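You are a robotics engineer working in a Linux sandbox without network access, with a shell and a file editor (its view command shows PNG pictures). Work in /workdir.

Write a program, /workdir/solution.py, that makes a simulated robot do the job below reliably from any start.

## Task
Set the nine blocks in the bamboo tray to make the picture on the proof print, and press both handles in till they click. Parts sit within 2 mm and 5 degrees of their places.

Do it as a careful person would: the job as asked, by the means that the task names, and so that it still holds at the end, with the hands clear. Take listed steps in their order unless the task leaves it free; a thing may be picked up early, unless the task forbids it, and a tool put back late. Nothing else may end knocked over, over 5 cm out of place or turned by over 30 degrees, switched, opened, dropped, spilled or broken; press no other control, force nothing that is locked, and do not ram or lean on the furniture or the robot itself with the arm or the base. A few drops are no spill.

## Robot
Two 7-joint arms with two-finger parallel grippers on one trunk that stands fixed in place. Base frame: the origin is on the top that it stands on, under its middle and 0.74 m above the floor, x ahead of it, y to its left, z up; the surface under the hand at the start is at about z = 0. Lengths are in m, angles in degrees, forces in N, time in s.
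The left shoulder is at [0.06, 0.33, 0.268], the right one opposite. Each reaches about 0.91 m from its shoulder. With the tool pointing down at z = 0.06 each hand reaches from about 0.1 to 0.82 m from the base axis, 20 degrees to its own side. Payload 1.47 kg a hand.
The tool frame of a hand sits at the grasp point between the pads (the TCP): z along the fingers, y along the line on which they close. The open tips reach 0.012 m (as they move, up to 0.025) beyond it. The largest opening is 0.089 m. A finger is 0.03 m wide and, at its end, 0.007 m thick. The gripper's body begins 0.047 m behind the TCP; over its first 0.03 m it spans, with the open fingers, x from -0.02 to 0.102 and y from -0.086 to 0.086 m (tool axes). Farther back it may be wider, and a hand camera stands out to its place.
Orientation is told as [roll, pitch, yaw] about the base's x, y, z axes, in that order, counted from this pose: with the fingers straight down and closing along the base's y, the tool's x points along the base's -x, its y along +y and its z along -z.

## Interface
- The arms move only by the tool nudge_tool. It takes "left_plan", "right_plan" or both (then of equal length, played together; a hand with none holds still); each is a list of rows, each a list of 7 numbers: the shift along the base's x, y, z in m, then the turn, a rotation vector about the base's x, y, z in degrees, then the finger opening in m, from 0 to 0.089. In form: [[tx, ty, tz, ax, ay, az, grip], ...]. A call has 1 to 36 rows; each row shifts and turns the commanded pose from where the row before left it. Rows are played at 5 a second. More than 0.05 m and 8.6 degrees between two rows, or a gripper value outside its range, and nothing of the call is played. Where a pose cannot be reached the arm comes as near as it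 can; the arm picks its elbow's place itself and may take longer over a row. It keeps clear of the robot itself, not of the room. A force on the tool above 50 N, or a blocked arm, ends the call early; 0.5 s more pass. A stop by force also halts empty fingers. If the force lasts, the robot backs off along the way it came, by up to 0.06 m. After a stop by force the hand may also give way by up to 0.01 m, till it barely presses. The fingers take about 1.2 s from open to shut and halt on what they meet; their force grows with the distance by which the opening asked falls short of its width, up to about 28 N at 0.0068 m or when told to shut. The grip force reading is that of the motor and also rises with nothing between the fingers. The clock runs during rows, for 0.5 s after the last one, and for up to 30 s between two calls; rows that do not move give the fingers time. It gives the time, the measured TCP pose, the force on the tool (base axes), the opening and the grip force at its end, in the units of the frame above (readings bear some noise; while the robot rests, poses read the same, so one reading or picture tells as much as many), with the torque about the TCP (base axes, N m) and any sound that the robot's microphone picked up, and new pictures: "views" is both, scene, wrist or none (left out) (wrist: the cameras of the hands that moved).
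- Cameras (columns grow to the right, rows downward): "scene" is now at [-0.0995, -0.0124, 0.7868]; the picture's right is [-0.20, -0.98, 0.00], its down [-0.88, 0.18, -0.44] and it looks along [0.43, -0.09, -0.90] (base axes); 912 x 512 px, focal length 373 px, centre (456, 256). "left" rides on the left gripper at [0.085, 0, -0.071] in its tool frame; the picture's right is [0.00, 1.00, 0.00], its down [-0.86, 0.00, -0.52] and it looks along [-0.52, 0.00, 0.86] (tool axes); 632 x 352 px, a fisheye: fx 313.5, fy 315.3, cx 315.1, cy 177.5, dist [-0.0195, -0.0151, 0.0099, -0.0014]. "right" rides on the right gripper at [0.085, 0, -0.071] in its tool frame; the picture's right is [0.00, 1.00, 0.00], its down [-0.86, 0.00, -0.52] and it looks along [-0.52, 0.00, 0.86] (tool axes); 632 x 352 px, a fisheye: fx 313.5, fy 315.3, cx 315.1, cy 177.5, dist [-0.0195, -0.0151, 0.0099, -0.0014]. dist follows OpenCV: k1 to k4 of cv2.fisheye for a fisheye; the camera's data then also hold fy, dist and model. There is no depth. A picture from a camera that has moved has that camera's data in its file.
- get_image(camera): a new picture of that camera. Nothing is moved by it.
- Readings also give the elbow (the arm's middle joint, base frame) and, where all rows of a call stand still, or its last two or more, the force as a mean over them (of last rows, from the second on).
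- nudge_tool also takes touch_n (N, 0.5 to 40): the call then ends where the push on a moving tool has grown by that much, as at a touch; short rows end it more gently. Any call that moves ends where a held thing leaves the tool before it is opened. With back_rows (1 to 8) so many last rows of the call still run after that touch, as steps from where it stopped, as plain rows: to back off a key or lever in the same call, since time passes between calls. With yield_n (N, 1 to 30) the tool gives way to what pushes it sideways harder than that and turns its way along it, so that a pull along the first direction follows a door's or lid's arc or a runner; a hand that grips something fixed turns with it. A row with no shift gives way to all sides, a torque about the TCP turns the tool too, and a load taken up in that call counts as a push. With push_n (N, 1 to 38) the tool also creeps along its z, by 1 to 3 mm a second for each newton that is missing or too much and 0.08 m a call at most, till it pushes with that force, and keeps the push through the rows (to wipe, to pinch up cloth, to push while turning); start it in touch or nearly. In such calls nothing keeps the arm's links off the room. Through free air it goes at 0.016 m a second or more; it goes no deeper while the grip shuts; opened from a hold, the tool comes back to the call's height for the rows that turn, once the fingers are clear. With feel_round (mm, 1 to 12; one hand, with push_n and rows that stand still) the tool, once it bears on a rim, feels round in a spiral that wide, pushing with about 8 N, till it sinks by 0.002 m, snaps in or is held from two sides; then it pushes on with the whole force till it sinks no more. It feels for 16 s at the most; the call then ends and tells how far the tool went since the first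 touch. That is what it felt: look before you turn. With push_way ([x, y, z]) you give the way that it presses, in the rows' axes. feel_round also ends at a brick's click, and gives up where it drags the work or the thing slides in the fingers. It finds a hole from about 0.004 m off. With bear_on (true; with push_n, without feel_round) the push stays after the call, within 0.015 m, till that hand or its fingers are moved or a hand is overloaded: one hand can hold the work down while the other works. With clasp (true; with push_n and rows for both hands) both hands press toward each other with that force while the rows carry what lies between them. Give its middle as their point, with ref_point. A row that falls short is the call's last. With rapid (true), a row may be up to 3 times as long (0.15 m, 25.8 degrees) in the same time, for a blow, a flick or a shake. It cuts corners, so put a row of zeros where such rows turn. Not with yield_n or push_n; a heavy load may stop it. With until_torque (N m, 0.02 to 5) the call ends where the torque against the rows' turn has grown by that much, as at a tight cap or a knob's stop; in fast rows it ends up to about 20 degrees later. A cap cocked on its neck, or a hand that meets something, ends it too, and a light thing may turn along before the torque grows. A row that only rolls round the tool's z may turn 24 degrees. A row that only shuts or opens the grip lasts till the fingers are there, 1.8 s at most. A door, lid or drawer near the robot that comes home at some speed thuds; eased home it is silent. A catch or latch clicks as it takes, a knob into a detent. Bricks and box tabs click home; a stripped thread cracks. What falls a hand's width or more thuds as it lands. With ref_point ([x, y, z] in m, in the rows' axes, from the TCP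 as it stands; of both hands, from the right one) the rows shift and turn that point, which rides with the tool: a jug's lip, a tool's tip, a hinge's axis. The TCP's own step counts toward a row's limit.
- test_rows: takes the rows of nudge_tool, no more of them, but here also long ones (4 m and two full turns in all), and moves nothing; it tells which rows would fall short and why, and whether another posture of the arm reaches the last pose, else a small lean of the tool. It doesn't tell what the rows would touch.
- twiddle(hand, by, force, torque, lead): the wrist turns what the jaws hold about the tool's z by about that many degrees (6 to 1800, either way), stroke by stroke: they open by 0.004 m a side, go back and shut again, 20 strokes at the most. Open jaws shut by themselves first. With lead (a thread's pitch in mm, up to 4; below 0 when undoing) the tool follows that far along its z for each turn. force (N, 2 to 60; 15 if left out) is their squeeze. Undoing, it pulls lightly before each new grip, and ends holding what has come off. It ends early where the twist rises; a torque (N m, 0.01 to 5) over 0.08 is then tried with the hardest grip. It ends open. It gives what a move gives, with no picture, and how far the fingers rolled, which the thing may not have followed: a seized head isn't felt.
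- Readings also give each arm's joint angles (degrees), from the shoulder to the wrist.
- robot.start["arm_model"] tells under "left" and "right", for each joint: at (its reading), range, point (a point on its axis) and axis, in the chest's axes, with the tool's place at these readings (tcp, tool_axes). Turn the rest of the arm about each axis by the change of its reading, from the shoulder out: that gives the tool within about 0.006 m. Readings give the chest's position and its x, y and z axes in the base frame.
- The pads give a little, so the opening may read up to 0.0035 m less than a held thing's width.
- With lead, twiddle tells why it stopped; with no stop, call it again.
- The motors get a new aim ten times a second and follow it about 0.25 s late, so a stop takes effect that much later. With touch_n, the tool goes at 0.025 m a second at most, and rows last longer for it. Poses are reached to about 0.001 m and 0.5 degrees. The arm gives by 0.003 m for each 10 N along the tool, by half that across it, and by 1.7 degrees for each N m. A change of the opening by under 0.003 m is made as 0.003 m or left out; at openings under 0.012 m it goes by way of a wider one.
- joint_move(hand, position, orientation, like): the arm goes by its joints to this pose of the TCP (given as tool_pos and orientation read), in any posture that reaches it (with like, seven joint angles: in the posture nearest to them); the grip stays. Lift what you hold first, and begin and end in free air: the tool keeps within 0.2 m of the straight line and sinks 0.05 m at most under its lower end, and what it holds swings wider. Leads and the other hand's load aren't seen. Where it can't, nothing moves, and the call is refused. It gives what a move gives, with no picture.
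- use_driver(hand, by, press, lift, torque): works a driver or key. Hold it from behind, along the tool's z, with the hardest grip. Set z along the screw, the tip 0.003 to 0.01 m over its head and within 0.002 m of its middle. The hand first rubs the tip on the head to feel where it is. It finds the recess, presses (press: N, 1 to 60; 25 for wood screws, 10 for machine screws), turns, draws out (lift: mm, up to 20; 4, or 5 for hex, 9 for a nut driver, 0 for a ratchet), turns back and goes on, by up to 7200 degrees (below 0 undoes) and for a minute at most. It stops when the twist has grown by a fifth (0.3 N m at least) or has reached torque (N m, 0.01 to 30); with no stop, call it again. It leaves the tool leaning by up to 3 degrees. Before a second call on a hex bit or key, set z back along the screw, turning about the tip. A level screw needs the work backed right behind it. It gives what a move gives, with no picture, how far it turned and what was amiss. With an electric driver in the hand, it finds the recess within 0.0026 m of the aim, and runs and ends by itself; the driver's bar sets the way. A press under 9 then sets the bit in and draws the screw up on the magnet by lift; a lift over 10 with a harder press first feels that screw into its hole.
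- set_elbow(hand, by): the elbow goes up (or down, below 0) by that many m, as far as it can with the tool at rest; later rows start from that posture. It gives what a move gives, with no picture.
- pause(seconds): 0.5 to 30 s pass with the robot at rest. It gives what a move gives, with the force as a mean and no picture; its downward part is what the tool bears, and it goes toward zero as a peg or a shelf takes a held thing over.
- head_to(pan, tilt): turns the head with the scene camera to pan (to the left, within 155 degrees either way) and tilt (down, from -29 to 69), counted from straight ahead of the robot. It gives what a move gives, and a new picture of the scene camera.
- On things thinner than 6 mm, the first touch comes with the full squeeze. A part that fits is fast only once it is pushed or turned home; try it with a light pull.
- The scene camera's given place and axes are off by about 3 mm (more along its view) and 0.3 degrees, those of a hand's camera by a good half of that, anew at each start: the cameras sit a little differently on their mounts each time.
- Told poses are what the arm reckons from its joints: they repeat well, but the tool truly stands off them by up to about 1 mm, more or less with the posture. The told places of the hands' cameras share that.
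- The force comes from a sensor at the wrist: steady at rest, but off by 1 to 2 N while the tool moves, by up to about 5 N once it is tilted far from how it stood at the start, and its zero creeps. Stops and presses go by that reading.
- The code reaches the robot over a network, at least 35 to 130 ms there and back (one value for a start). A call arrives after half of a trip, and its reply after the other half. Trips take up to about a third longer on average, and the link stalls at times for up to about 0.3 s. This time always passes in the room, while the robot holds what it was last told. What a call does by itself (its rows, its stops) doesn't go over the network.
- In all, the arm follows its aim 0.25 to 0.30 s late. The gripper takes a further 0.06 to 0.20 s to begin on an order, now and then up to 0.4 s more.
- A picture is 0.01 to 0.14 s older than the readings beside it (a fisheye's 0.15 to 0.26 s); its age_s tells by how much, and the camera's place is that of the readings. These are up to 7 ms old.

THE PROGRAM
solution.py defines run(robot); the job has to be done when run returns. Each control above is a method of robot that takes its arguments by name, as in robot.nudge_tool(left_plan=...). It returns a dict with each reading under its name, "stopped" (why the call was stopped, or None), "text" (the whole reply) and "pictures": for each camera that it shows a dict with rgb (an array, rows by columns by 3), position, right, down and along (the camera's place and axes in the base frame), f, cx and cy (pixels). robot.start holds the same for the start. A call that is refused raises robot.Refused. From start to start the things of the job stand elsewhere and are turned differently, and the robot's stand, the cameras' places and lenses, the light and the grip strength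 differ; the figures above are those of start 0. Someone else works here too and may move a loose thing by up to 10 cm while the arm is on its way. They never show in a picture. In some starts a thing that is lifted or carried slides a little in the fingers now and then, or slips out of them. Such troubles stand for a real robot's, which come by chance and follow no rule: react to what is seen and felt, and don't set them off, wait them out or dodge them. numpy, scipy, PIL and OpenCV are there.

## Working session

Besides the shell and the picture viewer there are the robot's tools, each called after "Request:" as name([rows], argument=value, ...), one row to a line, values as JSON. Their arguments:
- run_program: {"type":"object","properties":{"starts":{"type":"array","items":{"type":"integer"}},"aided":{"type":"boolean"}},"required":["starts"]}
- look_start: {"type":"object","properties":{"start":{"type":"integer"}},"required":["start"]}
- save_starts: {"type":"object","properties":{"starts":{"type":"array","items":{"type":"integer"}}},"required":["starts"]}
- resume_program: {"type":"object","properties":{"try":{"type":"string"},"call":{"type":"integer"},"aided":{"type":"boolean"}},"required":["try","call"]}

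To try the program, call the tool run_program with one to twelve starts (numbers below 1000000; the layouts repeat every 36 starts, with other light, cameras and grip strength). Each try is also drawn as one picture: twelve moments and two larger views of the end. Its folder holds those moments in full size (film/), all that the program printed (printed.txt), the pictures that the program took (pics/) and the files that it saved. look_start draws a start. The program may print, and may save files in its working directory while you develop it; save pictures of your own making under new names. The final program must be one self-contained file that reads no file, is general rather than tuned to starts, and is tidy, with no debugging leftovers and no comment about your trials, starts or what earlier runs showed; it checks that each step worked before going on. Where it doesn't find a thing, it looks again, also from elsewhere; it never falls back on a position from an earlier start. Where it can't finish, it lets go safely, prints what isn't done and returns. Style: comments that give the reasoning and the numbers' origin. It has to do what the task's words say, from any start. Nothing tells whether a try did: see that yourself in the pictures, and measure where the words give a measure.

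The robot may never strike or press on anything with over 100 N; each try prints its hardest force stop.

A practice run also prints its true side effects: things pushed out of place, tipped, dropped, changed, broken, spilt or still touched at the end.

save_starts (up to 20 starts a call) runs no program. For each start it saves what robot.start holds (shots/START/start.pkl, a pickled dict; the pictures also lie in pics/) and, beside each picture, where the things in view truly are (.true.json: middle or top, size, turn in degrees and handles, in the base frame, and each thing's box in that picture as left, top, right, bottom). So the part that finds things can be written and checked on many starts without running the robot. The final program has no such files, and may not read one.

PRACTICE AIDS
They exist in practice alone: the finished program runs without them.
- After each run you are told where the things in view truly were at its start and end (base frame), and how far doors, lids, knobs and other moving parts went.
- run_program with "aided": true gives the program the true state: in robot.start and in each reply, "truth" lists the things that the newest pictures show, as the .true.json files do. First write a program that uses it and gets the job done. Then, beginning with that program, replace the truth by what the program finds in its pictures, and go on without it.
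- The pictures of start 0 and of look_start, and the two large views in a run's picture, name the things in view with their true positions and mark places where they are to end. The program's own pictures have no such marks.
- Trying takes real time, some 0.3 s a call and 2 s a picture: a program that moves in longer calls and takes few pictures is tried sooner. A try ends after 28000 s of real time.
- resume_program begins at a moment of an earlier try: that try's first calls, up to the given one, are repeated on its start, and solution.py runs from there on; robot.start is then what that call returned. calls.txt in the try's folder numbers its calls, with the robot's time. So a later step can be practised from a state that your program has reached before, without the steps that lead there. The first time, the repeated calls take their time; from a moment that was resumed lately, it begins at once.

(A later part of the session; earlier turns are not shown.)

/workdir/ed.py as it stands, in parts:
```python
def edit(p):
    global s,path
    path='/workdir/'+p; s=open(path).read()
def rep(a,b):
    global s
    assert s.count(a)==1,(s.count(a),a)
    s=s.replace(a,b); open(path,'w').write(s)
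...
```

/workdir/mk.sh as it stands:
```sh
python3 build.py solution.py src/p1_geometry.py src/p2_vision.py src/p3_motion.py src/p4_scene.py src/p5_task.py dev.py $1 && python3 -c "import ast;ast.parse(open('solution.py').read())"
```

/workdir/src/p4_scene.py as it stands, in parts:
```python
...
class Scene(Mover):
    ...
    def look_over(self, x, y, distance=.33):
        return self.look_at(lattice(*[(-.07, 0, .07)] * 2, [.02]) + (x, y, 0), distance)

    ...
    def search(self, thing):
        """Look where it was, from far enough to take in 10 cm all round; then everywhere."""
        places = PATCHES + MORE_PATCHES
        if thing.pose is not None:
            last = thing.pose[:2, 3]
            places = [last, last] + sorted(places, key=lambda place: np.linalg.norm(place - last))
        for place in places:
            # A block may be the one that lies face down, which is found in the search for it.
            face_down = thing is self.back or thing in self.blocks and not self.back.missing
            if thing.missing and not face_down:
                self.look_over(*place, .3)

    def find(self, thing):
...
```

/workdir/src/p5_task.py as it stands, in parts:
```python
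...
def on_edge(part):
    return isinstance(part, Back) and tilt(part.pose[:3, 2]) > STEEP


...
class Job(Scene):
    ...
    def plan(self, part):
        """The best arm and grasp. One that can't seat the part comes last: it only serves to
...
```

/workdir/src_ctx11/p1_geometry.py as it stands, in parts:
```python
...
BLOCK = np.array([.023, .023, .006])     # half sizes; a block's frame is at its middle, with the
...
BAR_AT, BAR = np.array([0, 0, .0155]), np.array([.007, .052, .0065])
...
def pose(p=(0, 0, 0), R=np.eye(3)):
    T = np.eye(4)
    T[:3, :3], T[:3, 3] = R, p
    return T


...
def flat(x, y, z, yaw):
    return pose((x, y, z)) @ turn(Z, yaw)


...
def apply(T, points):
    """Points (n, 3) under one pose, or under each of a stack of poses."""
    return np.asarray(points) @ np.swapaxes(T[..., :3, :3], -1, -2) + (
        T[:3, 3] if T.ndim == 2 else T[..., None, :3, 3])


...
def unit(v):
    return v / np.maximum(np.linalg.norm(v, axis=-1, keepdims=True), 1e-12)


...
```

```bash
cd /workdir; sed -n 1,360p src/p5_task.py
```

```text
# ------------------------------------------------------------------------------------------
# The job
# ------------------------------------------------------------------------------------------
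# at is the tool in the part's frame as the fingers close, held once the part has turned to them.
Grasp = collections.namedtuple('Grasp', 'cost at opening held')
Plan = collections.namedtuple('Plan', 'cost arm grasp')
USUAL_EFFORT = 150           # about what any move to a grasp costs
PASSING, DETOUR = 200, 1000  # the costs of a handover, and of laying a part down in between
TRIES = 8                    # for each part
TIME_LIMIT = 5400            # s: five times what the job takes
NO_POSTURES = np.zeros((0, 7)), np.zeros(0)
LEANS = (0, 12, -12, 24, -24)            # of the hand, about the line on which its fingers close
# For a handover the two hands, each 30 mm wide, share the bar with 4 mm between them. The one
# that takes a lying handle has a finger between the posts, which are 66 mm apart.
GIVING, TAKING = .015, .019
WHOLE_BAR = .0075            # how far the tips go past the bar's middle in a grasp from its top
LYING_BAR = .0043            # and at one that lies: they then stay 2.7 mm over the ground


def pinch(frame, along, depth, lean, width):
    """The tool for a grasp from the frame's +z side, closing along its y. The tips go past the
    origin by depth, along counts toward the hand's camera, and a leaning tip is raised by as
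    much as its corner dips."""
    return (frame @ pose((-along, 0, .0105 * np.sin(np.radians(abs(lean))) - depth))
            @ turn(Y, lean) @ pose(tip_reach(width) * Z, DOWN))


def bar_pinch(roll, yaw, along, depth, lean=0):
    """Across a handle's bar: from its top (roll 0), from a side or from the pegs' end."""
    return pinch(pose(BAR_AT) @ turn(Y, roll) @ turn(Z, yaw), along, depth, lean, Handle.width)


def block_pinch(frame, along=0, lean=0):
    """The tips are 5 mm over its foot, so that they stay 1 mm over the tray when it is seated."""
    return pinch(frame, along, .001, lean, Block.width)


def block_grasps():
    """Upright, wide open and in the middle where there is room."""
    for yaw, lean, along, opening in itertools.product(
            range(0, 360, 90), LEANS, (0, .008, -.008), (.060, .053)):
        at = block_pinch(turn(Z, yaw), along, lean)
        yield Grasp(8 * abs(lean) + 5000 * abs(along) + 40 * (opening < .058), at, opening, at)


def edge_grasps():
    """A block on its edge is taken from between its top and one face, a little nearer to the face:
    the hand leans by under 50 degrees both as it takes the block and as it lays it flat."""
    for face, yaw, way in itertools.product((0, 180), range(0, 360, 90), (1, -1)):
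        at = block_pinch(turn(Y, face) @ turn(Z, yaw), -.008 * way, 42 * way)
        yield Grasp(0, at, .060, at)


def handle_grasps():
    """A standing handle is taken round its whole bar. At one that lies beside something, the
    hand may come in askew, rolled about the bar, and with its tips less deep."""
    standing = [(0, along, lean, WHOLE_BAR, 0) for along in (TAKING, 0) for lean in LEANS]
    depths = [(LYING_BAR, 0), *itertools.product((LYING_BAR, .0015), (13, -13))]
    lying = [(roll, along, lean, depth, askew) for roll in (90, -90, 180)
             for along, lean in [(GIVING, 0), (-GIVING, 0)] + [(0, lean) for lean in LEANS]
             for depth, askew in depths]
    openings = {.030: 0, .021: 40}       # and their costs
    for (roll, along, lean, depth, askew), yaw, opening in itertools.product(
            standing + lying, (90, -90), openings):
        cost = 8 * (abs(lean) + abs(askew)) + 5000 * (TAKING - abs(along))
        at, held = (bar_pinch(angle, yaw, along, depth, lean) for angle in (roll + askew, roll))
        yield Grasp(cost + openings[opening] + 100 * (depth < LYING_BAR), at, opening, held)
    # Where its bar lies against something it is taken by a post, 4 mm clear of the bar. That is
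    # far from its middle, and dearer than nearly all grasps of the bar.
    for y, roll, yaw, opening in itertools.product(
            (-HOLE_Y, HOLE_Y), (90, -90), (0, 180), openings):
        post = pose((0, y, -.010)) @ turn(Y, roll) @ turn(Z, yaw)
        at = pinch(post, 0, LYING_BAR, 0, Handle.width)
        yield Grasp(200 + openings[opening], at, opening, at)


BLOCK_GRASPS = sorted(block_grasps(), key=cost_of)
EDGE_GRASPS = list(edge_grasps())
HANDLE_GRASPS = sorted(handle_grasps(), key=cost_of)


def on_edge(part):
    return isinstance(part, Back) and tilt(part.pose[:3, 2]) > STEEP


def taking_grasp(part, in_hand):
    """Where the other hand can take a part from its top that is held from elsewhere, or None."""
    held = inv(in_hand)
    if isinstance(part, Back) and held[2, 2] < 0:
        return block_pinch(squared(held[:3, :3]) @ turn(Z, 90))
    off_middle, across_bar = abs(held[1, 3]), abs(held[1, 2]) < .2
    if isinstance(part, Handle) and held[2, 2] > -.5 and across_bar and off_middle > GIVING / 2:
        along = TAKING + max(GIVING - off_middle, 0)
        return bar_pinch(0, 90 * np.sign(held[1, 3]), along, WHOLE_BAR)
    return None


def over(T, hand, back=Z):
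    """The pose from which the hand comes down on T, against the way back."""
    return shifted(T, back * max(CRUISE - bottom(moved_balls(T, hand)), 0) / back[2])


def clearance(T, hand, back, solids):
    """The least gap round the hand on its last 7 cm to T; at the very end it may touch down."""
    poses = np.array([shifted(T, back * way) for way in (.0015, .005, .01, .02, .035, .05, .07)])
    return solids.gap(moved_balls(poses, hand)).min()


class Job(Scene):
    # -- planning -------------------------------------------------------------------------
    def access(self, arm, T, hand, back, *touched, gap=FINGER_GAP, alone=True, leeway=0):
        """The postures from which the arm can come down on T, and what each would cost. If it
        works alone, the other arm will be parked by then. Leeway is the last bit of the way,
        on which it may enter the margins round the tall things."""
        if tilt(-T[:3, 2]) < 55:
            room = self.room(arm, alone)
            tall = Solids(room.boxes[1:], np.vstack([room.balls, arm.column_balls()]))
            near = clearance(T, hand, back, TABLE + self.parts(*touched))
            wide = clearance(shifted(T, leeway * back), hand, back, tall)
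            if near > gap and wide > .006:
                above = over(T, hand, back)
                q, cost = arm.approach([above, T], room, hand)
                return q, (cost + 1e5 * max(.004 - near, 0) + 1e4 * max(.025 - wide, 0)
                           + self.shun(arm, T) + self.shun(arm, above))
        return NO_POSTURES

    def grasp_access(self, arm, part, grasp, gap=FINGER_GAP):
        T, hand = part.pose @ grasp.at, arm.hand_balls(grasp.opening)
        # The tips reach 2.5 mm farther as they close, and must not brush over another part then.
        tips = moved_balls(T @ pose(.0025 * Z), hand[hand[:, 2] > hand[:, 2].max() - .003])
        if self.parts(part, self.tray, self.board).gap(tips) < gap:
            return NO_POSTURES
        # A block that leans on the print lies within the 11 mm that are kept round that.
        return self.access(arm, T, hand, -T[:3, 2], part, gap=gap, leeway=.015 * on_edge(part))

    def seat_access(self, arm, part, in_hand, seat):
        hand = np.vstack([arm.hand_balls(part.release), moved_balls(in_hand, part.outline)])
        T = self.tray.pose @ seat @ inv(in_hand)
        return self.access(arm, T, hand, Z, part, self.tray, self.board)

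    def onward_costs(self, arm, part, in_hand, q):
        """What it will cost to seat the part once it is held like that, from each posture."""
        taken, costs = taking_grasp(part, in_hand), [np.full(len(q), DETOUR)]
        for seat in part.seats:
            if taken is None:
                ends, cost = self.seat_access(arm, part, in_hand, seat)
                extra = np.maximum(ways(q, ends, True) - USUAL_EFFORT, 0)
                costs.append((extra + cost).min(1, initial=np.inf))
            else:
                _, cost = self.seat_access(self.other(arm), part, inv(taken), seat)
                costs.append(np.full(len(q), PASSING + cost.min(initial=np.inf)))
        return np.min(costs, 0)

    def plan(self, part):
        """The best arm and grasp. One that can't seat the part comes last: it only serves to
        lay the part down where there is more room."""
        best = Plan(np.inf, None, None)
        grasps = (HANDLE_GRASPS if part in self.handles else
                  EDGE_GRASPS if on_edge(part) else BLOCK_GRASPS)
        for grasp, arm in itertools.product(grasps, self.arms):
            least = grasp.cost + self.using(arm, part.pose[:3, 3]) + (0 if part.seats else DETOUR)
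            if least + USUAL_EFFORT < best.cost:
                q, cost = self.grasp_access(arm, part, grasp)
                cost = least + np.maximum(cost + ways(arm.q, q, False)[0], USUAL_EFFORT)
                if cost.min(initial=np.inf) < best.cost:
                    cost += self.onward_costs(arm, part, inv(grasp.held), q) if part.seats else 0
                    best = min(best, Plan(cost.min(), arm, grasp), key=cost_of)
        return best

    # -- touching a part ------------------------------------------------------------------
    def finger_plan(self, part, arms, alone=True):
        """The best way to set the shut fingers on the middle of its top: cost, arm, tool pose."""
        top = apply(part.pose, part.heart) + (BAR[0] if part in self.handles else BLOCK[2]) * Z
        along = unit(part.pose[:3, 1] * (1, 1, 0))
        frame, options = pose(top, np.c_[np.cross(along, Z), along, Z]), []
        for arm, yaw, lean in itertools.product(arms, range(0, 360, 90), (0, 25, -25)):
            T = pinch(frame @ turn(Z, yaw), 0, 0, lean, 0)
            cost = arm.effort(*self.access(arm, T, arm.hand_balls(0), Z, part, alone=alone))
            options.append((cost + self.using(arm, top) + 20 * abs(lean), arm, T))
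        return min(options, key=cost_of)

    def finger_on(self, part, arms, alone=True):
        """Set the shut fingers on it, lightly. Returns the arm, and how much too high it met it."""
        cost, arm, T = self.finger_plan(part, arms, alone)
        if cost == np.inf:
            raise Trouble(f'no finger can get at the {part.name}')
        if alone:
            self.park(self.other(arm))
        self.go(arm, over(T, arm.hand_balls(0)), T)
        self.grip(arm, 0)
        # In motion the force reads up to 2 N off, so 3 N is the lightest touch that is sure.
        for height, step, force in ((.009, .015, 6), (-.006, .001, 3)):
            if self.line(arm, shifted(T, height * Z), step, touch_n=force)['stopped']:
                return arm, arm.tool[2, 3] - T[2, 3]
        self.setbacks.append((arm, T))
        raise Trouble(f'the finger did not meet the {part.name}')

    def drag_free(self, part):
        """Where no grasp fits, a finger tip draws the part to the nearest place where one does."""
        start, others, options = part.pose, self.parts(part) + MAST, []
        outline = moved_balls(start, part.outline) + (0, 0, .005, 0)     # low edges don't stop it
        for far, angle in lattice((.003, .02, .045), range(0, 360, 45)):
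            way = apply(turn(Z, angle), far * X)
            gap = min(others.gap(outline + np.r_[share * way, 0]) for share in (.5, 1))
            if gap > min(others.gap(outline), 0) - .001:
                part.pose = shifted(start, way)
                options.append((self.plan(part).cost + 2000 * far, way))
        part.pose = start
        cost, way = min(options, key=cost_of, default=(np.inf, None))
        if cost == np.inf:
            raise Trouble(f'there is no room to take the {part.name}')
        arm, _ = self.finger_on(part, self.arms)
        self.line(arm, shifted(arm.aim, -.0015 * Z))         # some 3 N, for the friction
        self.line(arm, shifted(arm.aim, way), .003, touch_n=12)
        part.pose = shifted(start, way)
        self.rise(arm)

    # -- taking a part --------------------------------------------------------------------
    def reach_for(self, part):
        """Go over the part, and down once two pictures on the way show it where it was planned."""
        for tries in range(5):
            if not self.find(part):
                raise Trouble(f'the {part.name} is nowhere to be seen')
            _, arm, grasp = self.plan(part)
            if arm is None:
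                if tries % 2:        # after a second look
                    self.drag_free(part)
                part.missing, part.blur = True, np.inf
                continue
            T = part.pose @ grasp.at
            try:
                self.park(self.other(arm))
                self.go(arm, over(T, arm.hand_balls(grasp.opening), -T[:3, 2]), T,
                        onward=functools.partial(self.onward_costs, arm, part, inv(grasp.held)))
            except Trouble:
                continue
            self.grip(arm, grasp.opening)
            if self.sees_at(arm, part, grasp):
                self.line(arm, part.pose @ grasp.at @ pose(-.03 * Z), .012)
                if self.sees_at(arm, part, grasp):
                    return arm, grasp
            self.rise(arm)
        raise Trouble(f'the hands could not get at the {part.name}')

    def sees_at(self, arm, part, grasp):
        """Does a new picture show the part so near its place that the grasp can follow it?"""
        planned = part.pose @ grasp.at
        if self.snap(arm) is not part.seen_in:
            self.setbacks.append((arm, planned))
            part.missing = True
            return False
        off, turned = apart(part.pose @ grasp.at, planned)
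        return off < .02 and turned < 15 and len(self.grasp_access(arm, part, grasp, 0)[0]) > 0

    def close_on(self, arm, part, grasp):
        T = part.pose @ grasp.at
        self.line(arm, T @ pose(-.022 * Z))
        self.steer(arm, T, .003, touch_n=4)
        if apart(arm.tool, T)[0] > .003:
            self.setbacks.append((arm, T))
            raise Trouble(f'a finger landed on something beside the {part.name}')
        self.squeeze(arm, part)

    def squeeze(self, arm, part):
        """12 mm under its width gives the full grip, and shows at once when it is gone."""
        self.grip(arm, part.width - .012)
        if abs(arm.width - part.width) > .003:
            self.grip(arm, part.release)
            self.setbacks.append((arm, arm.tool))
            raise Trouble(f'the fingers missed the {part.name}')

    def holds_fast(self, arm, handle, idle):
        """A handle that stands in the tray may have caught unheard, and must not be carried off
        with it. A light pull tells: a loose one weighs 0.3 N, the full tray bears down with 4 N."""
        for seat in handle.seats:
            off, turned = apart(self.tray.pose @ seat, handle.pose)
            if off < .025 and turned < 25:
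                self.line(arm, shifted(arm.aim, .004 * Z), .002)
                if arm.force[2] < idle[2] - 2.5:
                    self.line(arm, shifted(arm.aim, -.004 * Z), .002)
                    self.note_seat(handle, seat)
        return handle.seat is not None

    def pick(self, part):
        """Returns the arm that has lifted it, or None if it proves to be home already."""
        arm, grasp = self.reach_for(part)
        idle = arm.force
        self.close_on(arm, part, grasp)
        if part in self.handles and self.holds_fast(arm, part, idle):
            self.grip(arm, part.release)
            self.rise(arm)
            return None
        arm.load, part.in_hand = part, inv(grasp.held)
        self.line(arm, arm.aim @ pose(-.015 * Z), .005)
        self.rise(arm)
        return arm

    def fit_load(self, arm, *views):
        """See how the load really sits in the fingers."""
        part = arm.load
        T, support = part.fit_held(part.pose, views, self.screens(part), arm.tool)
        if support < .4:
            raise Trouble(f'the {part.name} is not seen in the fingers')
        part.pose, part.in_hand = T, inv(arm.tool) @ T

    def meeting(self, giver, taken):
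        """The giver's pose for a handover: the hands point toward each other, each from its own
        side, as low over the table and as steeply down as their two grasps allow."""
        held, best = inv(giver.load.in_hand), (np.inf, None)
        across = unit(held[:3, 2] - taken[:3, 2])
        side = unit(np.cross(across, held[:3, 1]))
        frame = pose(R=[side, across, np.cross(side, across)])
        hands = [(arm, at, arm.hand_balls(), self.room(arm, True))
                 for arm, at in ((giver, held), (self.other(giver), taken))]
        places = lattice((.26, .32, .38), (-.1, 0, .1), (-25, 0, 25), range(0, 360, 45))
        for x, y, yaw, roll in places:
            H = flat(x, y, 0, yaw + 90 + 90 * giver.outward) @ turn(Y, roll) @ frame
            lowest = min(self.lowest(arm, H @ at) for arm, at, _, _ in hands)
            H = shifted(H, (CRUISE + .005 - lowest) * Z)
            cost = 3000 * H[2, 3] + 20 * max(tilt(-(H @ at)[:3, 2]) for _, at, _, _ in hands)
            for arm, at, hand, room in hands:
                if cost + USUAL_EFFORT < best[0]:
                    T = H @ at
                    cost += arm.effort(*arm.approach([T @ pose(-.07 * Z), T], room, hand))
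                    cost += 1e4 * max(.04 - clearance(T, hand, -T[:3, 2], room), 0)
                    cost += self.shun(arm, T)
                else:
                    cost = np.inf
            best = min(best, (cost, H @ held), key=cost_of)
        if best[1] is None:
            raise Trouble('there is no room for a handover')
        return best[1]

    def hand_over(self, giver):
        """A lying handle is taken from its side, a face-down block from its back, and with that
        grasp it can't be set down the right way up. So the other hand takes it by its top."""
        taker, part = self.other(giver), giver.load
        taken, opening = taking_grasp(part, part.in_hand), part.width + .016
        T = self.meeting(giver, taken)
        self.go(giver, T, T @ pose(-.07 * Z))
        self.go(taker, part.pose @ taken @ pose(-.07 * Z), part.pose @ taken)
        self.grip(taker, opening)
        self.fit_load(giver, self.snap(taker))
        taken = taking_grasp(part, part.in_hand)
        if taken is None:
            raise Trouble(f'the {part.name} has shifted in the fingers')
        self.close_on(taker, part, Grasp(0, taken, opening, taken))
        giver.unload()
        taker.load, part.in_hand = part, inv(taken)
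        self.grip(giver, opening)
        self.park(giver)
        return taker

    # -- setting it down ------------------------------------------------------------------
    def touch_down(self, arm, T, below):
        """Come down on T, in steps that take out the tool's offset, and on till it touches."""
        for height in (.007, .0045, .002):
            self.steer(arm, shifted(T, height * Z), .004, touch_n=6)
        self.steer(arm, shifted(T, -below * Z), .001, touch_n=3)
```

```bash
cd /workdir; sed -n 360,680p src/p5_task.py
```

```text
    def free_place(self, arm):
        """The tool's pose with the load 5 mm over a free part of the board, lying the way up
        that it is nearest to, and with 25 mm all round for the fingers that take it up again."""
        part, options = arm.load, []
        upright = squared(DOWN @ part.in_hand[:3, :3])
        outline, others = moved_balls(upright, part.outline), self.parts(part, self.board)
        hand = np.vstack([arm.hand_balls(part.release), moved_balls(part.in_hand, part.outline)])
        height = BOARD_TOP - HOLDER_TOP - bottom(outline) + .005
        for x, y, yaw in lattice(np.arange(-.57, -.05, .06), (-.05, 0, .05), range(0, 360, 60)):
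            place = self.board.pose @ flat(x, y, height, yaw)
            if others.gap(moved_balls(place, outline)) > .025:
                T = place @ upright @ inv(part.in_hand)
                cost = arm.effort(*self.access(arm, T, hand, Z, part))
                options.append((cost + 1000 * abs(place[1, 3]), T))
        cost, T = min(options, key=cost_of, default=(np.inf, None))
        if cost == np.inf:
            raise Trouble(f'there is no room to lay the {part.name} down')
        return T

    def set_aside(self, arm):
        """Lay the load down in a free place, or else the way that it was lifted."""
        for _ in range(3):
            with contextlib.suppress(Trouble):
                self.park(self.other(arm))
                T = self.free_place(arm)
                self.go(arm, over(T, arm.hand_balls()), T)
                down = shifted(arm.aim, -self.lowest(arm) * Z)
                break
        else:
            down = self.lifted(arm, 0)
        self.line(arm, down, .003, touch_n=3)
        self.grip(arm, arm.unload().release)

    def view_of_tray(self, arm):
        view = self.snap(arm)
        if view is not self.tray.seen_in:
            raise Trouble('the tray is not where it was')
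        return view

    def sight_block(self, arm, height):
        """One picture of both block and tray, so that the camera's own errors drop out. The
        block's height over the tray tells how far along the line of sight it is."""
        block, view = arm.load, self.view_of_tray(arm)
        self.fit_load(arm, view)
        seen = bottom(moved_balls(inv(self.tray.pose) @ block.pose, block.outline))
        middle = view.at_height(block.pose[:3, 3], block.pose[2, 3] + height - seen)
        block.pose = pose(middle, block.pose[:3, :3])
        block.in_hand = inv(arm.tool) @ block.pose

    def bring_viewer(self, arm):
        """The hand's own camera looks along the bar; the other hand's is to look across it."""
        handle, along = arm.load, (-BAR[1], -HOLE_Y, HOLE_Y, BAR[1])
        points = apply(handle.pose, lattice([0], along, (-.02, 0, .02)))
        for distance, angles in ((.20, (0, 20, -20)), (.24, (0, 25, -25, 50, -50))):
            directions = [(handle.pose @ turn(Z, side + angle) @ turn(Y, lean))[:3, 2]
                          for side in (0, 180) for angle in angles for lean in (42, 52)]
            if self.aim_camera(points, distance, directions):
                break

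    def both_views(self, arm):
        """Each picture is tied to the tray that it shows, so that the two arms' errors drop out."""
        side = self.snap(self.other(arm))
        usable = side is self.tray.seen_in and not self.parked(self.other(arm))
        from_tray = inv(self.tray.pose) @ side.pose
        own = self.view_of_tray(arm)
        return [side.changed(pose=self.tray.pose @ from_tray), own] if usable else [own]

    def sight_handle(self, arm):
        views = self.both_views(arm)
        self.fit_load(arm, views[0])
        self.fit_load(arm, *views)

    def drops_in(self, arm, seat):
        """The pegs have 0.25 mm of play, but chamfered ends. Between fingers that are 2.5 mm
        loose on each side the handle can't topple, and finds the holes by its own weight."""
        in_hand, held, handle = arm.load.in_hand, arm.load.pose, arm.unload()
        self.grip(arm, handle.width + .005)
        views, others = self.both_views(arm), self.screens(handle)
        dropped = self.tray.pose @ pose((PEG_LENGTH - LOOSE_DEPTH) * Z) @ seat
        if handle.support_at(dropped, views, others) > .8 * handle.support_at(held, views, others):
            handle.pose = dropped
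            return True
        self.squeeze(arm, handle)
        arm.load, handle.in_hand, handle.missing = handle, in_hand, False
        return False

    def seat(self, arm):
        """Put the load into its pocket, or its holes, and let go. Returns the seat."""
        part, is_block = arm.load, isinstance(arm.load, Block)
        costs = [arm.effort(*self.seat_access(arm, part, part.in_hand, seat))
                 for seat in part.seats]
        if min(costs) == np.inf:
            raise Trouble(f'the {part.name} cannot be seated from this grasp')
        seat = part.seats[np.argmin(costs)]
        T = self.tray.pose @ seat @ inv(part.in_hand)
        self.go(arm, over(T, arm.hand_balls()), T)
        view = self.view_of_tray(arm)
        if is_block:
            self.fit_load(arm, view)
        # It is first set on the rim, 2.5 mm aside: that tells the tool's height when it is not in.
        on_rim = pose(part.depth * Z) @ seat
        T = self.tray.pose @ on_rim @ inv(part.in_hand) @ pose(.0025 * Y)
        self.line(arm, shifted(T, .012 * Z), .01, touch_n=6)
        self.touch_down(arm, T, .007)
        rim = arm.tool[2, 3]
        if not is_block:
            self.bring_viewer(arm)
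        # Should two tries at the sighted place fail, the next ones feel round it, by its play.
        for beside in .0007 * np.array([0 * X, 0 * X, X, -X, Y, -Y]):
            if is_block:
                self.sight_block(arm, arm.tool[2, 3] - rim)
            else:
                self.sight_handle(arm)
            T = self.tray.pose @ on_rim @ inv(part.in_hand) @ pose(beside)
            self.line(arm, shifted(arm.aim, (rim + .005 - arm.tool[2, 3]) * Z))
            self.touch_down(arm, T, part.depth + .003)
            sunk = (self.clicked or arm.tool[2, 3] < rim - .6 * part.depth
                    or not is_block and self.drops_in(arm, seat))
            if sunk:
                break
            if arm.tool[2, 3] > rim + .6 * part.depth:       # it has slid down between the fingers
                rim = arm.tool[2, 3]
        if arm.load:
            arm.unload()
        self.grip(arm, part.release)
        self.line(arm, shifted(arm.aim, .03 * Z), .006)
        if not sunk:
            raise Trouble(f'the {part.name} does not go in')
        return seat

    # -- clicking a handle home -----------------------------------------------------------
    def hold_tray(self, arm, seat):
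        """Where a handle juts out over the board's edge, pressing it would tip the tray. A finger
        that just touches a block at the far end prevents that."""
        if abs((inv(self.board.pose) @ self.tray.pose @ seat)[1, 3]) > BOARD[1]:
            far = [self.tiles[row, 0 if seat[0, 3] > 0 else 2] for row in range(3)]
            block = min(far, key=lambda block: cost_of(self.finger_plan(block, [arm], False)))
            with contextlib.suppress(Trouble):
                self.finger_on(block, [arm], False)

    def press(self, arm):
        """Press down till something clicks, and ease off again. A catch takes up to 40 N, and
        the robot stops at 50. The arm gives by 3 to 7 mm for each 10 N, and sideways too. A
        slanted push jams the pegs, so each step of 2 mm also takes back what the tool has
        strayed and what pushes it aside (1.5 mm for each 10 N)."""
        touch, idle, way = arm.tool[:3, 3], arm.force, 0 * Z
        while not self.clicked:
            push, moved = arm.force - idle, arm.tool[:3, 3] - touch
            if push[2] >= 42 or moved[2] <= -.006 or way[2] < -.04:
                break
            step = (.00015 * push - moved) * (1, 1, 0) - .002 * Z
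            way += step
            if self.line(arm, shifted(arm.aim, step))['stopped']:
                break
        self.line(arm, shifted(arm.aim, .005 * Z - way), .004)

    def press_home(self, arm, handle, seat):
        """Press on the bar's middle with the shut fingers. A light touch first tells by its
        height that the pegs are in their holes: on the rim it would stand 7 mm higher."""
        top = self.tray.pose @ seat @ pose(BAR_AT + BAR[2] * Z)
        T = min((pinch(top @ turn(Z, yaw), 0, 0, 0, 0) for yaw in (90, -90)),
                key=lambda T: apart(T, arm.tool)[1])
        self.line(arm, shifted(T, .02 * Z), opening=0)
        self.grip(arm, 0)
        self.line(arm, shifted(T, -.005 * Z), .002, touch_n=3)
        if abs(arm.tool[2, 3] - T[2, 3]) > .004:
            raise Trouble(f'the {handle.name} is not in its holes')
        if not self.clicked:
            self.hold_tray(self.other(arm), seat)
            self.press(arm)
        if not self.clicked:
            raise Trouble(f'the {handle.name} does not click')

    # -- one part, from where it lies to where it belongs ---------------------------------
    def place(self, part):
        if not (arm := self.pick(part)):
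            return
        if taking_grasp(part, part.in_hand) is not None:
            arm = self.hand_over(arm)
        self.clicked = False         # a weak catch may take at the first light touch
        seat = self.seat(arm)
        if isinstance(part, Handle):
            self.press_home(arm, part, seat)
        self.note_seat(part, seat)
        if isinstance(part, Block):
            self.confirm([part], self.snap(arm))
        self.rise(arm)

    def confirm(self, blocks, view=None):
        """A block is to be done again if none of four views shows it in its pocket, the right
        way round; glare can spoil any one of them."""
        for _ in range(4):
            if blocks and self.find(self.tray):
                points = np.vstack([apply(block.pose, block.outline[::9, :3]) for block in blocks])
                view = view or self.look_at(points, .27)
                if view and view is self.tray.seen_in:
                    blocks = [block for block in blocks if not block.shows_at(block.pose, view)]
                view = None
        for block in blocks:
            self.note_seat(block, None)

    def turn_over(self):
        """Which block it is, and how it is turned, shows once it lies face up. One that stands
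        on its edge is first laid flat, either way up."""
        try:
            arm = self.pick(self.back)
            self.set_aside(arm if on_edge(self.back) else self.hand_over(arm))
            self.back.missing, self.edges_too = True, False
        finally:
            for block in self.blocks:
                if block.missing and self.back.pose is not None:
                    block.pose = levelled(self.back.pose, self.back.pose[2, 3])

    def note_seat(self, part, seat):
        part.seat, part.missing = seat, seat is None
        part.pose = part.pose if seat is None else self.tray.pose @ seat
        self.tray.fill([thing for thing in self.things if thing.seat is not None])

    # -- the whole job --------------------------------------------------------------------
    def free_hands(self):
        """Lay down whatever is held, and bring both hands up clear of the parts."""
        for arm in sorted(self.arms, key=lambda arm: arm.load is not None):
            with contextlib.suppress(Slip):
                if arm.load:
                    self.set_aside(arm)
            if arm.width > arm.opening + .003:
                self.grip(arm, min(arm.width + .006, OPEN))
            self.rise(arm)

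    def next_part(self, todo, failures):
        """From right to left, so that the arms change over once. A part that costs as much as
        several moves is in a tight place, and waits till those round it are gone."""
        if not self.back.missing and failures[self.back] < TRIES:
            return self.back
        ready = sorted((part for part in todo if not part.missing),
                       key=lambda part: (failures[part], part.pose[1, 3]))
        cost = functools.cache(lambda part: self.plan(part).cost)
        return next((part for part in ready if cost(part) < 550), None) or min(
            ready, key=lambda part: min(cost(part), 3 * DETOUR) + DETOUR * failures[part],
            default=todo[0])

    def set_all(self, parts):
        failures, sought = collections.Counter(), set()
        while todo := [part for part in parts if part.seat is None and failures[part] < TRIES]:
            if self.time > TIME_LIMIT:
                raise Trouble('it is taking too long')
            # What is missing may lie in the way of the rest, so it is looked for first.
            sought |= {part for part in todo if part not in sought and not self.find(part)}
            if not any(self.find(self.tray) for _ in range(2)):
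                raise Trouble('the tray is nowhere to be seen')
            part = self.next_part(todo, failures)
            try:
                if part is self.back:
                    sought.clear()
                    failures[part] += 1
                    self.turn_over()
                else:
                    failures[part] += TRIES // 2 if part.missing else 1
                    self.place(part)
            except Slip:
                self.free_hands()
            except Trouble:
                self.setbacks += [(arm, arm.tool) for arm in self.arms if not self.parked(arm)]
                self.free_hands()

    def inspect(self):
        """Look at the blocks, then feel for any that stands proud: on a rim its top is at least
        2.5 mm higher, where the finger tips touch it."""
        self.confirm([block for block in self.blocks if block.seat is not None])
        if self.left_over(self.blocks):
            return
        # One hand feels them all, as the two arms' errors differ.
        arm = min(self.arms, key=lambda arm: sum(
            min(cost_of(self.finger_plan(block, [arm])), DETOUR) for block in self.blocks))
        heights = {}
        for block in self.blocks:
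            with contextlib.suppress(Trouble):
                _, heights[block] = self.finger_on(block, [arm])
        self.rise(arm)
        for block, height in heights.items():
            if height > np.median(list(heights.values())) + .0017:
                self.note_seat(block, None)

    @staticmethod
    def left_over(parts):
        return [part.name for part in parts if part.seat is None]

    def do(self):
        self.read_print()
        self.survey()
        if not self.find(self.board):
            raise Trouble('the board is nowhere to be seen')
        for _ in range(3):
            self.set_all(self.blocks)
            self.inspect()
            if not self.left_over(self.blocks):
                self.set_all(self.handles)
                self.inspect()
                if not self.left_over(self.blocks + self.handles):
                    return
        raise Trouble('three rounds of tries were not enough')


def run(robot):
    job = Job(robot)
    try:
        job.do()
        print('Done: the nine blocks make the picture, and both handles have clicked home.')
    except Trouble as trouble:
        blocks = ['the blocks'] if job.unread_tiles() else job.left_over(job.blocks)
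        print(f'Not done: {trouble}.')
        print('Not in place:', '; '.join(blocks + job.left_over(job.handles)))
    with contextlib.suppress(Trouble):
        job.free_hands()
        for arm in job.arms:
            job.park(arm)
```

```bash
cd /workdir; sed -n 1,60p src/p1_geometry.py; grep -n "class Back" -A95 src/p2_vision.py; cat exp_edge2.py
```

```text
"""Set nine picture blocks in the bamboo tray as on the proof print, and click both handles home.

1. A hand camera reads the print. Its nine tiles are all that the program knows of the blocks'
   looks, so they tell both the pocket of each block and which way round it goes.
2. The hands look over the table. Every picture, then and later, is used to check all things that
   it should show and to search for those that are missing, by fitting their edges.
3. Each block is taken, sighted over its pocket together with the tray, and let down by touch.
   Then all nine are looked at and felt for their height.
4. Each handle is set in its holes and pressed till it clicks. One that lies on its side is first
   passed to the other hand, which takes it from its top. The blocks are then checked once more.

What has been moved, or has slipped out of the fingers, is searched for and taken anew. Lengths
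are in m and angles in degrees. Poses are in the base frame unless something else is said.
"""
import collections
import contextlib
import copy
import functools
import itertools
import re

import cv2
import numpy as np
from scipy.sparse.csgraph import dijkstra
from scipy.spatial.distance import cdist
from scipy.spatial.transform import Rotation

# ------------------------------------------------------------------------------------------
# The parts, in m, as measured in rectified close-up pictures
# ------------------------------------------------------------------------------------------
BLOCK = np.array([.023, .023, .006])     # half sizes; a block's frame is at its middle, with the
#                                          picture on +z, its right along +x and its top along +y
FACE = .0228                             # half width of that picture
TRAY = np.array([.124, .098, .008])      # half sizes; the tray's frame is on its top face
POCKET, PITCH, POCKET_DEPTH = .0236, .060, .004          # half width: 0.6 mm of play a side
HOLE_X, HOLE_Y, HOLE_R = .108, .040, .00425
BOARD = np.array([.350, .125, .0055])    # half sizes; the board's frame is on top of the holder,
HOLDER = np.array([.0445, .054, .005])   # a plate with four holes near the board's +x end
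HOLDER_AT, HOLDER_HOLE_X = .290, .028
BOARD_TOP = 2 * BOARD[2]
HOLDER_TOP, TRAY_TOP = BOARD_TOP + 2 * HOLDER[2], BOARD_TOP + 2 * TRAY[2]
# The print is a square card that leans back; its frame is at the middle of its picture.
TILE, CARD, CARD_ABOVE, PRINT_HEIGHT, PRINT_SLOPE = .082, .150, .011, .124, 60
# A handle's frame is at its middle, y along the bar, z up when it stands.
BAR_AT, BAR = np.array([0, 0, .0155]), np.array([.007, .052, .0065])
POST_Z, POST = -.0025, np.array([.0068, .0068, .0115])
PEG_R, PEG_LENGTH, HANDLE_FOOT = .004, .008, -.022
LOOSE_DEPTH = .007                       # how far the pegs go in before the catch resists

X, Y, Z = np.eye(3)
DOWN = np.diag([-1., 1., -1.])           # the tool's axes at orientation [0, 0, 0]


# ------------------------------------------------------------------------------------------
# Poses (4 x 4 matrices) and solids
# ------------------------------------------------------------------------------------------
def pose(p=(0, 0, 0), R=np.eye(3)):
    T = np.eye(4)
    T[:3, :3], T[:3, 3] = R, p
    return T
567:class Back(Thing):
568-    """Any block that has fallen on its face, and so is a plain square, or that stands on its edge.
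569-    Its frame has +z on the side that is up."""
570-    width, release, seats = Block.width, Block.release, []
571-    sure, kept = .82, .77    # higher, as it has no drawing to be known by
572-
573-    def __init__(self):
574-        super().__init__('block that does not lie face up', [(pose(), BLOCK)], BLOCK_MARKS)
575-
576-    @staticmethod
577-    def plainness(T, view, points):
578-        """1 if that face is painted or white, unlike an empty pocket, and has no step of
579-        colour in it, as every tile has; glare is smooth."""
580-        face = view.sample(apply(T, points), blurred(view.rgb, .001 / view.pixel(T[:3, 3])))
581-        step = max(np.abs(np.diff(face, 2, axis)).max() for axis in (0, 1))
582-        painted = np.maximum(vividness(face), ramp(chroma(face)[..., 1], -.2, -.1)).mean()
583-        return ramp(step / (face.max(-1).mean() + 20), .2, .1) * ramp(painted, .5, .9)
584-
585-    def guesses(self, view, patches):
586-        middle = face_points(14, .012) + BLOCK[2] * Z
587-        return [T @ turn(Z, yaw) for T in patches if self.plainness(T, view, middle) > .5
588-                for yaw in range(0, 90, 15)]
589-
590-    def steep_outlines(self, view, place):
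591-        """The three steep poses round a place that have most steps of colour along their edges."""
592-        offsets, found = shifts(.012, 9)[:, :3, 3], []
593-        for yaw, slope in lattice(range(0, 360, 15), (45, 60, 75, 90)):
594-            T = flat(*view.at_height(place, BLOCK[0] + BOARD[2]), yaw) @ turn(X, slope)
595-            points, side, _ = self.sightlines(T, view, self.marks[self.showing(T, view.eye)][::2])
596-            a, b = (view.sample(offsets[:, None] + points + way * side) for way in (-.002, .002))
597-            score = ramp(np.linalg.norm(a - b, axis=-1) / (a.mean(-1) + 60), .03, .2).mean(1)
598-            found.append((score.max(), shifted(T, offsets[score.argmax()])))
599-        return [T for _, T in sorted(found, key=lambda entry: -entry[0])[:3]]
600-
601-    def steep_guesses(self, view, places, others, supports):
602-        """Bits of other things make such outlines too, and any light strip looks like a block
603-        seen from its edge. But a block shows whole, with a face, with a plain back or upper edge,
604-        and it doesn't reach into anything."""
605-        upper = lattice(np.linspace(-.019, .019, 14), [BLOCK[1]], (-.002, 0, .002))
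606-        faces = upper.reshape(14, 3, 3), face_points(14, .02) + BLOCK[2] * Z
607-        for place in places[view.sees(places) & (view.pixel(places) < FAR)]:
608-            for T in self.steep_outlines(view, place):
609-                T, _, shown = self.fit_outline(T, view, others, .005)
610-                T = self.settled(T, view, supports, .03)
611-                if (shown > .85 and abs(unit(view.eye - T[:3, 3]) @ T[:3, 2]) > .3
612-                        and max(self.plainness(T, view, face) for face in faces) > .5
613-                        and others.gap(moved_balls(T, self.outline)) > -.005):
614-                    yield T
615-
616-    def fit_outline(self, T, view, others, reach):
617-        for share in (1.5, 1):
618-            T, support, shown = self.fit(T, [view], others, (*BLOCK_SPREAD, 15), share * reach)
619-        return T, support, shown
620-
621-    def check(self, T, view, others, supports, reach):
622-        """A middling fit is tried again from round about, narrowly, as a side's strong upper edge
623-        draws the faint lower one. A steep block may show its picture, so it need not be plain."""
624-        steep, fits = tilt(T[:3, 2]) > STEEP, [self.fit_outline(T, view, others, reach)]
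625-        if .5 < fits[0][1] < self.sure:
626-            fits += [self.fit_outline(T @ pose(.0015 * way), view, others, .001) for way in SIDES]
627-        T, support, shown = best_fit(fits)
628-        if not steep:
629-            support *= self.plainness(T, view, face_points(14, .02) + BLOCK[2] * Z)
630-            support *= view.blur(T[:3, 3]) < FAR
631-        quality = support * ramp(shown, .4, .7) * (steep == (tilt(T[:3, 2]) > STEEP))
632-        return self.settled(T, view, supports), quality, shown
633-
634-    def fit_held(self, T, views, others, tool):
635-        """The other hand's camera sees it, and the two arms' errors add up to some 4 mm."""
636-        fit = super().fit_held
637-        return best_fit(fit(T @ shift, views, others, tool) for shift in shifts(.004, 3))
638-
639-
640-def painted_patches(view, top, block, supports):
641-    """Level poses of blocks, at the patches of their size that are painted or white."""
642-    paint = np.maximum(vividness(top.rgb), ramp(top.relative_light(), 1.2, 1.4))
643-    radius = np.linalg.norm(stencil_points(.044, 0), axis=-1)
644-    stencil = contrast_stencil(radius < BLOCK[0], (radius > .034) & (radius < .044))
645-    return [block.settled(at @ pose(-BLOCK[2] * Z), view, supports, .03)
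646-            for score, at in top.peaks(paint, lambda yaw: stencil, [0], 14, .035) if score > .15]
647-
648-
649-def block_guesses(view, patches, blocks):
650-    """Poses at which each of the blocks may be: the patches are matched with its tile at all
651-    turns, level and tipped as much as with one side on the board's edge."""
652-    tips = [pose()] + [turn(axis, 16) for axis in SIDES]
653-    trials = np.array([[pose(BLOCK[2] * Z) @ shift @ tip @ turn(Z, yaw) @ pose(-BLOCK[2] * Z)
654-                        for shift in shifts(.009, 7) for yaw in range(0, 90, 10)] for tip in tips])
655-    found = {block: [] for block in blocks}
656-    for at in patches:
657-        faces = Block.faces(view, at @ trials.reshape(-1, 4, 4), Block.COARSE)
658-        for block in blocks:
659-            likeness = (faces @ block.looks[Block.COARSE].T).reshape(len(tips), -1)
660-            for tip, best in enumerate(likeness.argmax(1)):
661-                T = at @ trials[tip, best // 4] @ turn(Z, 90 * (best % 4))
662-                if likeness[tip, best] > .65:
def stand_up(self, block, x, y, yaw, ground):
    """dev: put a block on its edge"""
    self.find(block)
    global BLOCK_GRASPS
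    keep = BLOCK_GRASPS
    BLOCK_GRASPS = [Grasp(0, at, .060, at) for at in (block_pinch(turn(Z, a), -.008 * np.sign(l), l) for a in range(0, 360, 90) for l in (42, -42))]
    try: arm = self.pick(block)
    finally: BLOCK_GRASPS = keep
    options = []
    for q, dy in itertools.product(range(0, 360, 90), (0, 20, -20, 40, -40)):
        B = flat(x, y, (ground or 0) + .023 + .004, yaw + dy) @ turn(Y, 90) @ turn(Z, q)
        if ground is None:
            B = self.print.pose @ pose((x + dy * .001, -.124 + .012, .0105)) @ turn(Z, q)
        T = B @ inv(block.in_hand)
        options.append((arm.effort(*self.access(arm, T, arm.hand_balls(), Z, block, leeway=.03)) + abs(dy) * 5, T))
    c, T = min(options, key=cost_of); log('STAND', c)
    if c == np.inf: return self.set_aside(arm)
    self.go(arm, over(T, arm.hand_balls()), T)
    self.line(arm, shifted(T, -.016 * Z), .003, touch_n=3)
    self.grip(arm, .06); arm.unload(); block.missing = False
    self.line(arm, arm.aim @ pose(-.04 * Z), .005); self.rise(arm); return True
_run3 = run
def run(robot):
    spy = Spy(robot); self = Job(spy)
    self.read_print(); self.survey()
    rng = np.random.default_rng(int(abs(robot.start['right_tool_pos'][0]) * 1e4))
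    done = 0
    for b in rng.permutation(self.blocks):
        if done == 2: break
        for _ in range(200):
            x, y = rng.uniform((.18, -.4), (.5, .4))
            on = np.abs(apply(inv(self.board.pose), np.array([x, y, 0]))[:2] + (HOLDER_AT, 0)) - BOARD[:2]
            ball = np.array([[x, y, .03, .05]])
            if (self.parts(self.board) + MAST).gap(ball) > 0 and abs(on.max()) > .03: break
        args = (x, y, rng.uniform(0, 360), .011 * (on.max() < 0)) if done else (rng.uniform(-.1, .1), 0, 0, None)
        try: done += bool(stand_up(self, b, *args))
        except (Trouble, Slip) as e: self.free_hands()
    for arm in self.arms: self.park(arm)
    self.look_over(.33, 0, .4)
    log('STOOD', [(t['name'][:6], t['centre'], t.get('tilt')) for t in S['truth'] if 'block' in t['name'] and t['tilt'] > 20])
    for arm in self.arms: self.park(arm)
    r = robot.nudge_tool(left_plan=[[0, 0, 0, 0, 0, 0, .089]] * 8, right_plan=[[0, 0, 0, 0, 0, 0, .089]] * 8)
    r['pictures'] = {s: robot.get_image(camera=s)['pictures'][s] for s in ('left', 'right')}
    r['arm_model'] = robot.start['arm_model']; robot.start = r
    S['tiles'] = self.tiles; _run3(robot)
TIME_LIMIT = 3500
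_rp = Job.read_print
def read_print(self):
    _rp(self)
    for place, old in S.get('tiles', {}).items(): self.tiles[place].looks, self.tiles[place].marks = old.looks, old.marks
Job.read_print = read_print
```

```bash
cd /workdir; cp -r src src_ctx12; cat > /tmp/e.py <<'EOF'
import sys; sys.path.insert(0,'.')
from ed import *
edit('src/p4_scene.py')
rep('''        for place in places:
            # A block may be the one that lies face down, which is found in the search for it.
            face_down = thing is self.back or thing in self.blocks and not self.back.missing
            if thing.missing and not face_down:
                self.look_over(*place, .3)
''','''        # A block may be the one that lies face down, which is found in the search for it.
        for place in places[:2] if thing is self.back else places:
            if thing.missing and (self.back.missing or thing not in self.blocks):
                self.look_over(*place, .3)
''')
edit('src/p5_task.py')
rep('''        top = apply(part.pose, part.heart) + (BAR[0] if part in self.handles else BLOCK[2]) * Z
        along = unit(part.pose[:3, 1] * (1, 1, 0))
''','''        height = BAR[0] if part in self.handles else BLOCK[1] if on_edge(part) else BLOCK[2]
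        top = apply(part.pose, part.heart) + height * Z
        along = unit(part.pose[:3, 0 if on_edge(part) else 1] * (1, 1, 0))
''')
rep('''        """Where no grasp fits, a finger tip draws the part to the nearest place where one does."""
''','''        """Where no grasp fits, a finger tip draws the part to the nearest place where one does.
        A block on its edge is drawn far, toward one of its faces, so that it comes to lie flat."""
''')
rep('''                options.append((self.plan(part).cost + 2000 * far, way))
''','''                options.append((-abs(way @ start[:3, 2]) if on_edge(part) else
                                self.plan(part).cost + 2000 * far, way))
''')
edit('src/p1_geometry.py')
rep('''What has been moved, or has slipped out of the fingers, is searched for and taken anew. Lengths
are in m and angles in degrees. Poses are in the base frame unless something else is said.
''','''What has been moved, or has slipped out of the fingers, is searched for and taken anew; a block
that has come to rest on its face or on its edge is first laid face up. Lengths are in m and angles
in degrees. Poses are in the base frame unless something else is said.
''')
EOF
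python3 /tmp/e.py; diff -r src src_ctx12; cat exp0.py exp_edge2.py > exp1.py; sh mk.sh exp1.py; awk 'length>100' src/*
```

```text
diff -r src/p1_geometry.py src_ctx12/p1_geometry.py
12,14c12,13
< What has been moved, or has slipped out of the fingers, is searched for and taken anew; a block
< that has come to rest on its face or on its edge is first laid face up. Lengths are in m and angles
< in degrees. Poses are in the base frame unless something else is said.
---
> What has been moved, or has slipped out of the fingers, is searched for and taken anew. Lengths
> are in m and angles in degrees. Poses are in the base frame unless something else is said.
diff -r src/p4_scene.py src_ctx12/p4_scene.py
368,370c368,371
<         # A block may be the one that lies face down, which is found in the search for it.
<         for place in places[:2] if thing is self.back else places:
<             if thing.missing and (self.back.missing or thing not in self.blocks):
---
>         for place in places:
>             # A block may be the one that lies face down, which is found in the search for it.
>             face_down = thing is self.back or thing in self.blocks and not self.back.missing
>             if thing.missing and not face_down:
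diff -r src/p5_task.py src_ctx12/p5_task.py
173,175c173,174
<         height = BAR[0] if part in self.handles else BLOCK[1] if on_edge(part) else BLOCK[2]
<         top = apply(part.pose, part.heart) + height * Z
<         along = unit(part.pose[:3, 0 if on_edge(part) else 1] * (1, 1, 0))
---
>         top = apply(part.pose, part.heart) + (BAR[0] if part in self.handles else BLOCK[2]) * Z
>         along = unit(part.pose[:3, 1] * (1, 1, 0))
200,201c199
<         """Where no grasp fits, a finger tip draws the part to the nearest place where one does.
<         A block on its edge is drawn far, toward one of its faces, so that it comes to lie flat."""
---
>         """Where no grasp fits, a finger tip draws the part to the nearest place where one does."""
209,210c207
<                 options.append((-abs(way @ start[:3, 2]) if on_edge(part) else
<                                 self.plan(part).cost + 2000 * far, way))
---
>                 options.append((self.plan(part).cost + 2000 * far, way))
```

Request:
run_program(starts=[14,30], aided=true)

```text
start 14: the program ran to its end; ended at 1840 s after 1132 calls; force stops 0; side effects: none; picture: runs/048_start14/film.png
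truly, at the start (base frame, m): bamboo tray middle [0.315, 0.0, 0.019], turned -90.0 degrees; blue picture block middle [0.342, -0.198, 0.017], turned -180.0 degrees; white picture block middle [0.44, 0.338, 0.016], turned -133.0 degrees; yellow picture block middle [0.386, 0.243, 0.017], turned -108.0 degrees; green picture block middle [0.132, -0.219, 0.006], turned -34.0 degrees; red picture block middle [0.278, 0.332, 0.017], turned 177.0 degrees; orange picture block middle [0.529, 0.164, 0.006], turned 53.0 degrees; teal picture block middle [0.22, -0.36, 0.014], turned -84.0 degrees; purple picture block middle [0.342, 0.355, 0.015], turned 97.0 degrees; pink picture block middle [0.263, 0.258, 0.017], turned -53.0 degrees; tray handle middle [0.139, -0.113, 0.013], turned -146.0 degrees; tray handle middle [0.39, -0.383, 0.013], turned -90.0 degrees; proof print middle [0.593, -0.049, 0.133], turned -80.0 degrees; picture work board middle [0.31, 0.0, 0.011], turned -90.0 degrees; white printed t-shirt middle [0.236, 0.665, 0.024], its own corners (two of the hem, then the upper outer ends) [[0.229, 0.695, 0.001], [0.217, 0.673, 0.001], [0.26, 0.616, 0.001], [0.156, 0.681, 0.007]], the middle of its top edge [0.297, 0.666, 0.01], 23% lying open
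truly, at the end (base frame, m): bamboo tray middle [0.315, -0.002, 0.019], turned -90.0 degrees; blue picture block middle [0.375, 0.058, 0.029], turned -90.0 degrees; white picture block middle [0.375, -0.002, 0.029], turned -90.0 degrees; yellow picture block middle [0.375, -0.062, 0.029], turned -90.0 degrees; green picture block middle [0.315, 0.058, 0.029], turned -90.0 degrees; red picture block middle [0.315, -0.002, 0.029], turned -90.0 degrees; orange picture block middle [0.315, -0.062, 0.029], turned -90.0 degrees; teal picture block middle [0.255, 0.058, 0.029], turned -90.0 degrees; purple picture block middle [0.254, -0.002, 0.029], turned -90.0 degrees; pink picture block middle [0.255, -0.062, 0.029], turned -90.0 degrees; tray handle middle [0.315, -0.11, 0.041], turned -90.0 degrees; tray handle middle [0.315, 0.106, 0.041], turned -90.0 degrees
Done: the nine blocks make the picture, and both handles have clicked home.

start 30: the program ran to its end; ended at 1993 s after 1164 calls; force stops 0; side effects: none; picture: runs/048_start30/film.png
truly, at the start (base frame, m): bamboo tray middle [0.286, 0.017, 0.019], turned -94.0 degrees; blue picture block middle [0.268, -0.167, 0.017], turned -97.0 degrees; white picture block middle [0.477, 0.287, 0.006], turned -175.0 degrees; yellow picture block middle [0.335, 0.243, 0.017], turned 50.0 degrees; green picture block middle [0.133, -0.155, 0.014], turned 56.0 degrees; red picture block middle [0.3, 0.363, 0.017], turned -144.0 degrees; orange picture block middle [0.2, 0.21, 0.017], turned 29.0 degrees; teal picture block middle [0.364, -0.264, 0.017], turned 128.0 degrees; purple picture block middle [0.434, 0.171, 0.012], turned -96.0 degrees; pink picture block middle [0.216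, 0.285, 0.017], turned 138.0 degrees; tray handle middle [0.439, -0.196, 0.007], turned 52.0 degrees; tray handle middle [0.269, -0.382, 0.007], turned -157.0 degrees; proof print middle [0.57, -0.004, 0.133], turned -94.0 degrees; picture work board middle [0.281, 0.017, 0.011], turned -94.0 degrees; white printed t-shirt middle [0.236, 0.666, 0.024], its own corners (two of the hem, then the upper outer ends) [[0.229, 0.695, 0.001], [0.217, 0.673, 0.001], [0.259, 0.616, 0.001], [0.155, 0.682, 0.007]], the middle of its top edge [0.297, 0.666, 0.01], 23% lying open
truly, at the end (base frame, m): bamboo tray middle [0.286, 0.017, 0.019], turned -94.0 degrees; blue picture block middle [0.351, 0.072, 0.029], turned -94.0 degrees; white picture block middle [0.347, 0.012, 0.029], turned -94.0 degrees; yellow picture block middle [0.342, -0.048, 0.029], turned -94.0 degrees; green picture block middle [0.291, 0.077, 0.029], turned -94.0 degrees; red picture block middle [0.286, 0.016, 0.029], turned -95.0 degrees; orange picture block middle [0.282, -0.043, 0.029], turned -94.0 degrees; teal picture block middle [0.231, 0.081, 0.029], turned -94.0 degrees; purple picture block middle [0.227, 0.021, 0.029], turned -94.0 degrees; pink picture block middle [0.222, -0.039, 0.029], turned -94.0 degrees; tray handle middle [0.294, 0.125, 0.041], turned -94.0 degrees; tray handle middle [0.279, -0.091, 0.041], turned -94.0 degrees
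Done: the nine blocks make the picture, and both handles have clicked home.
```

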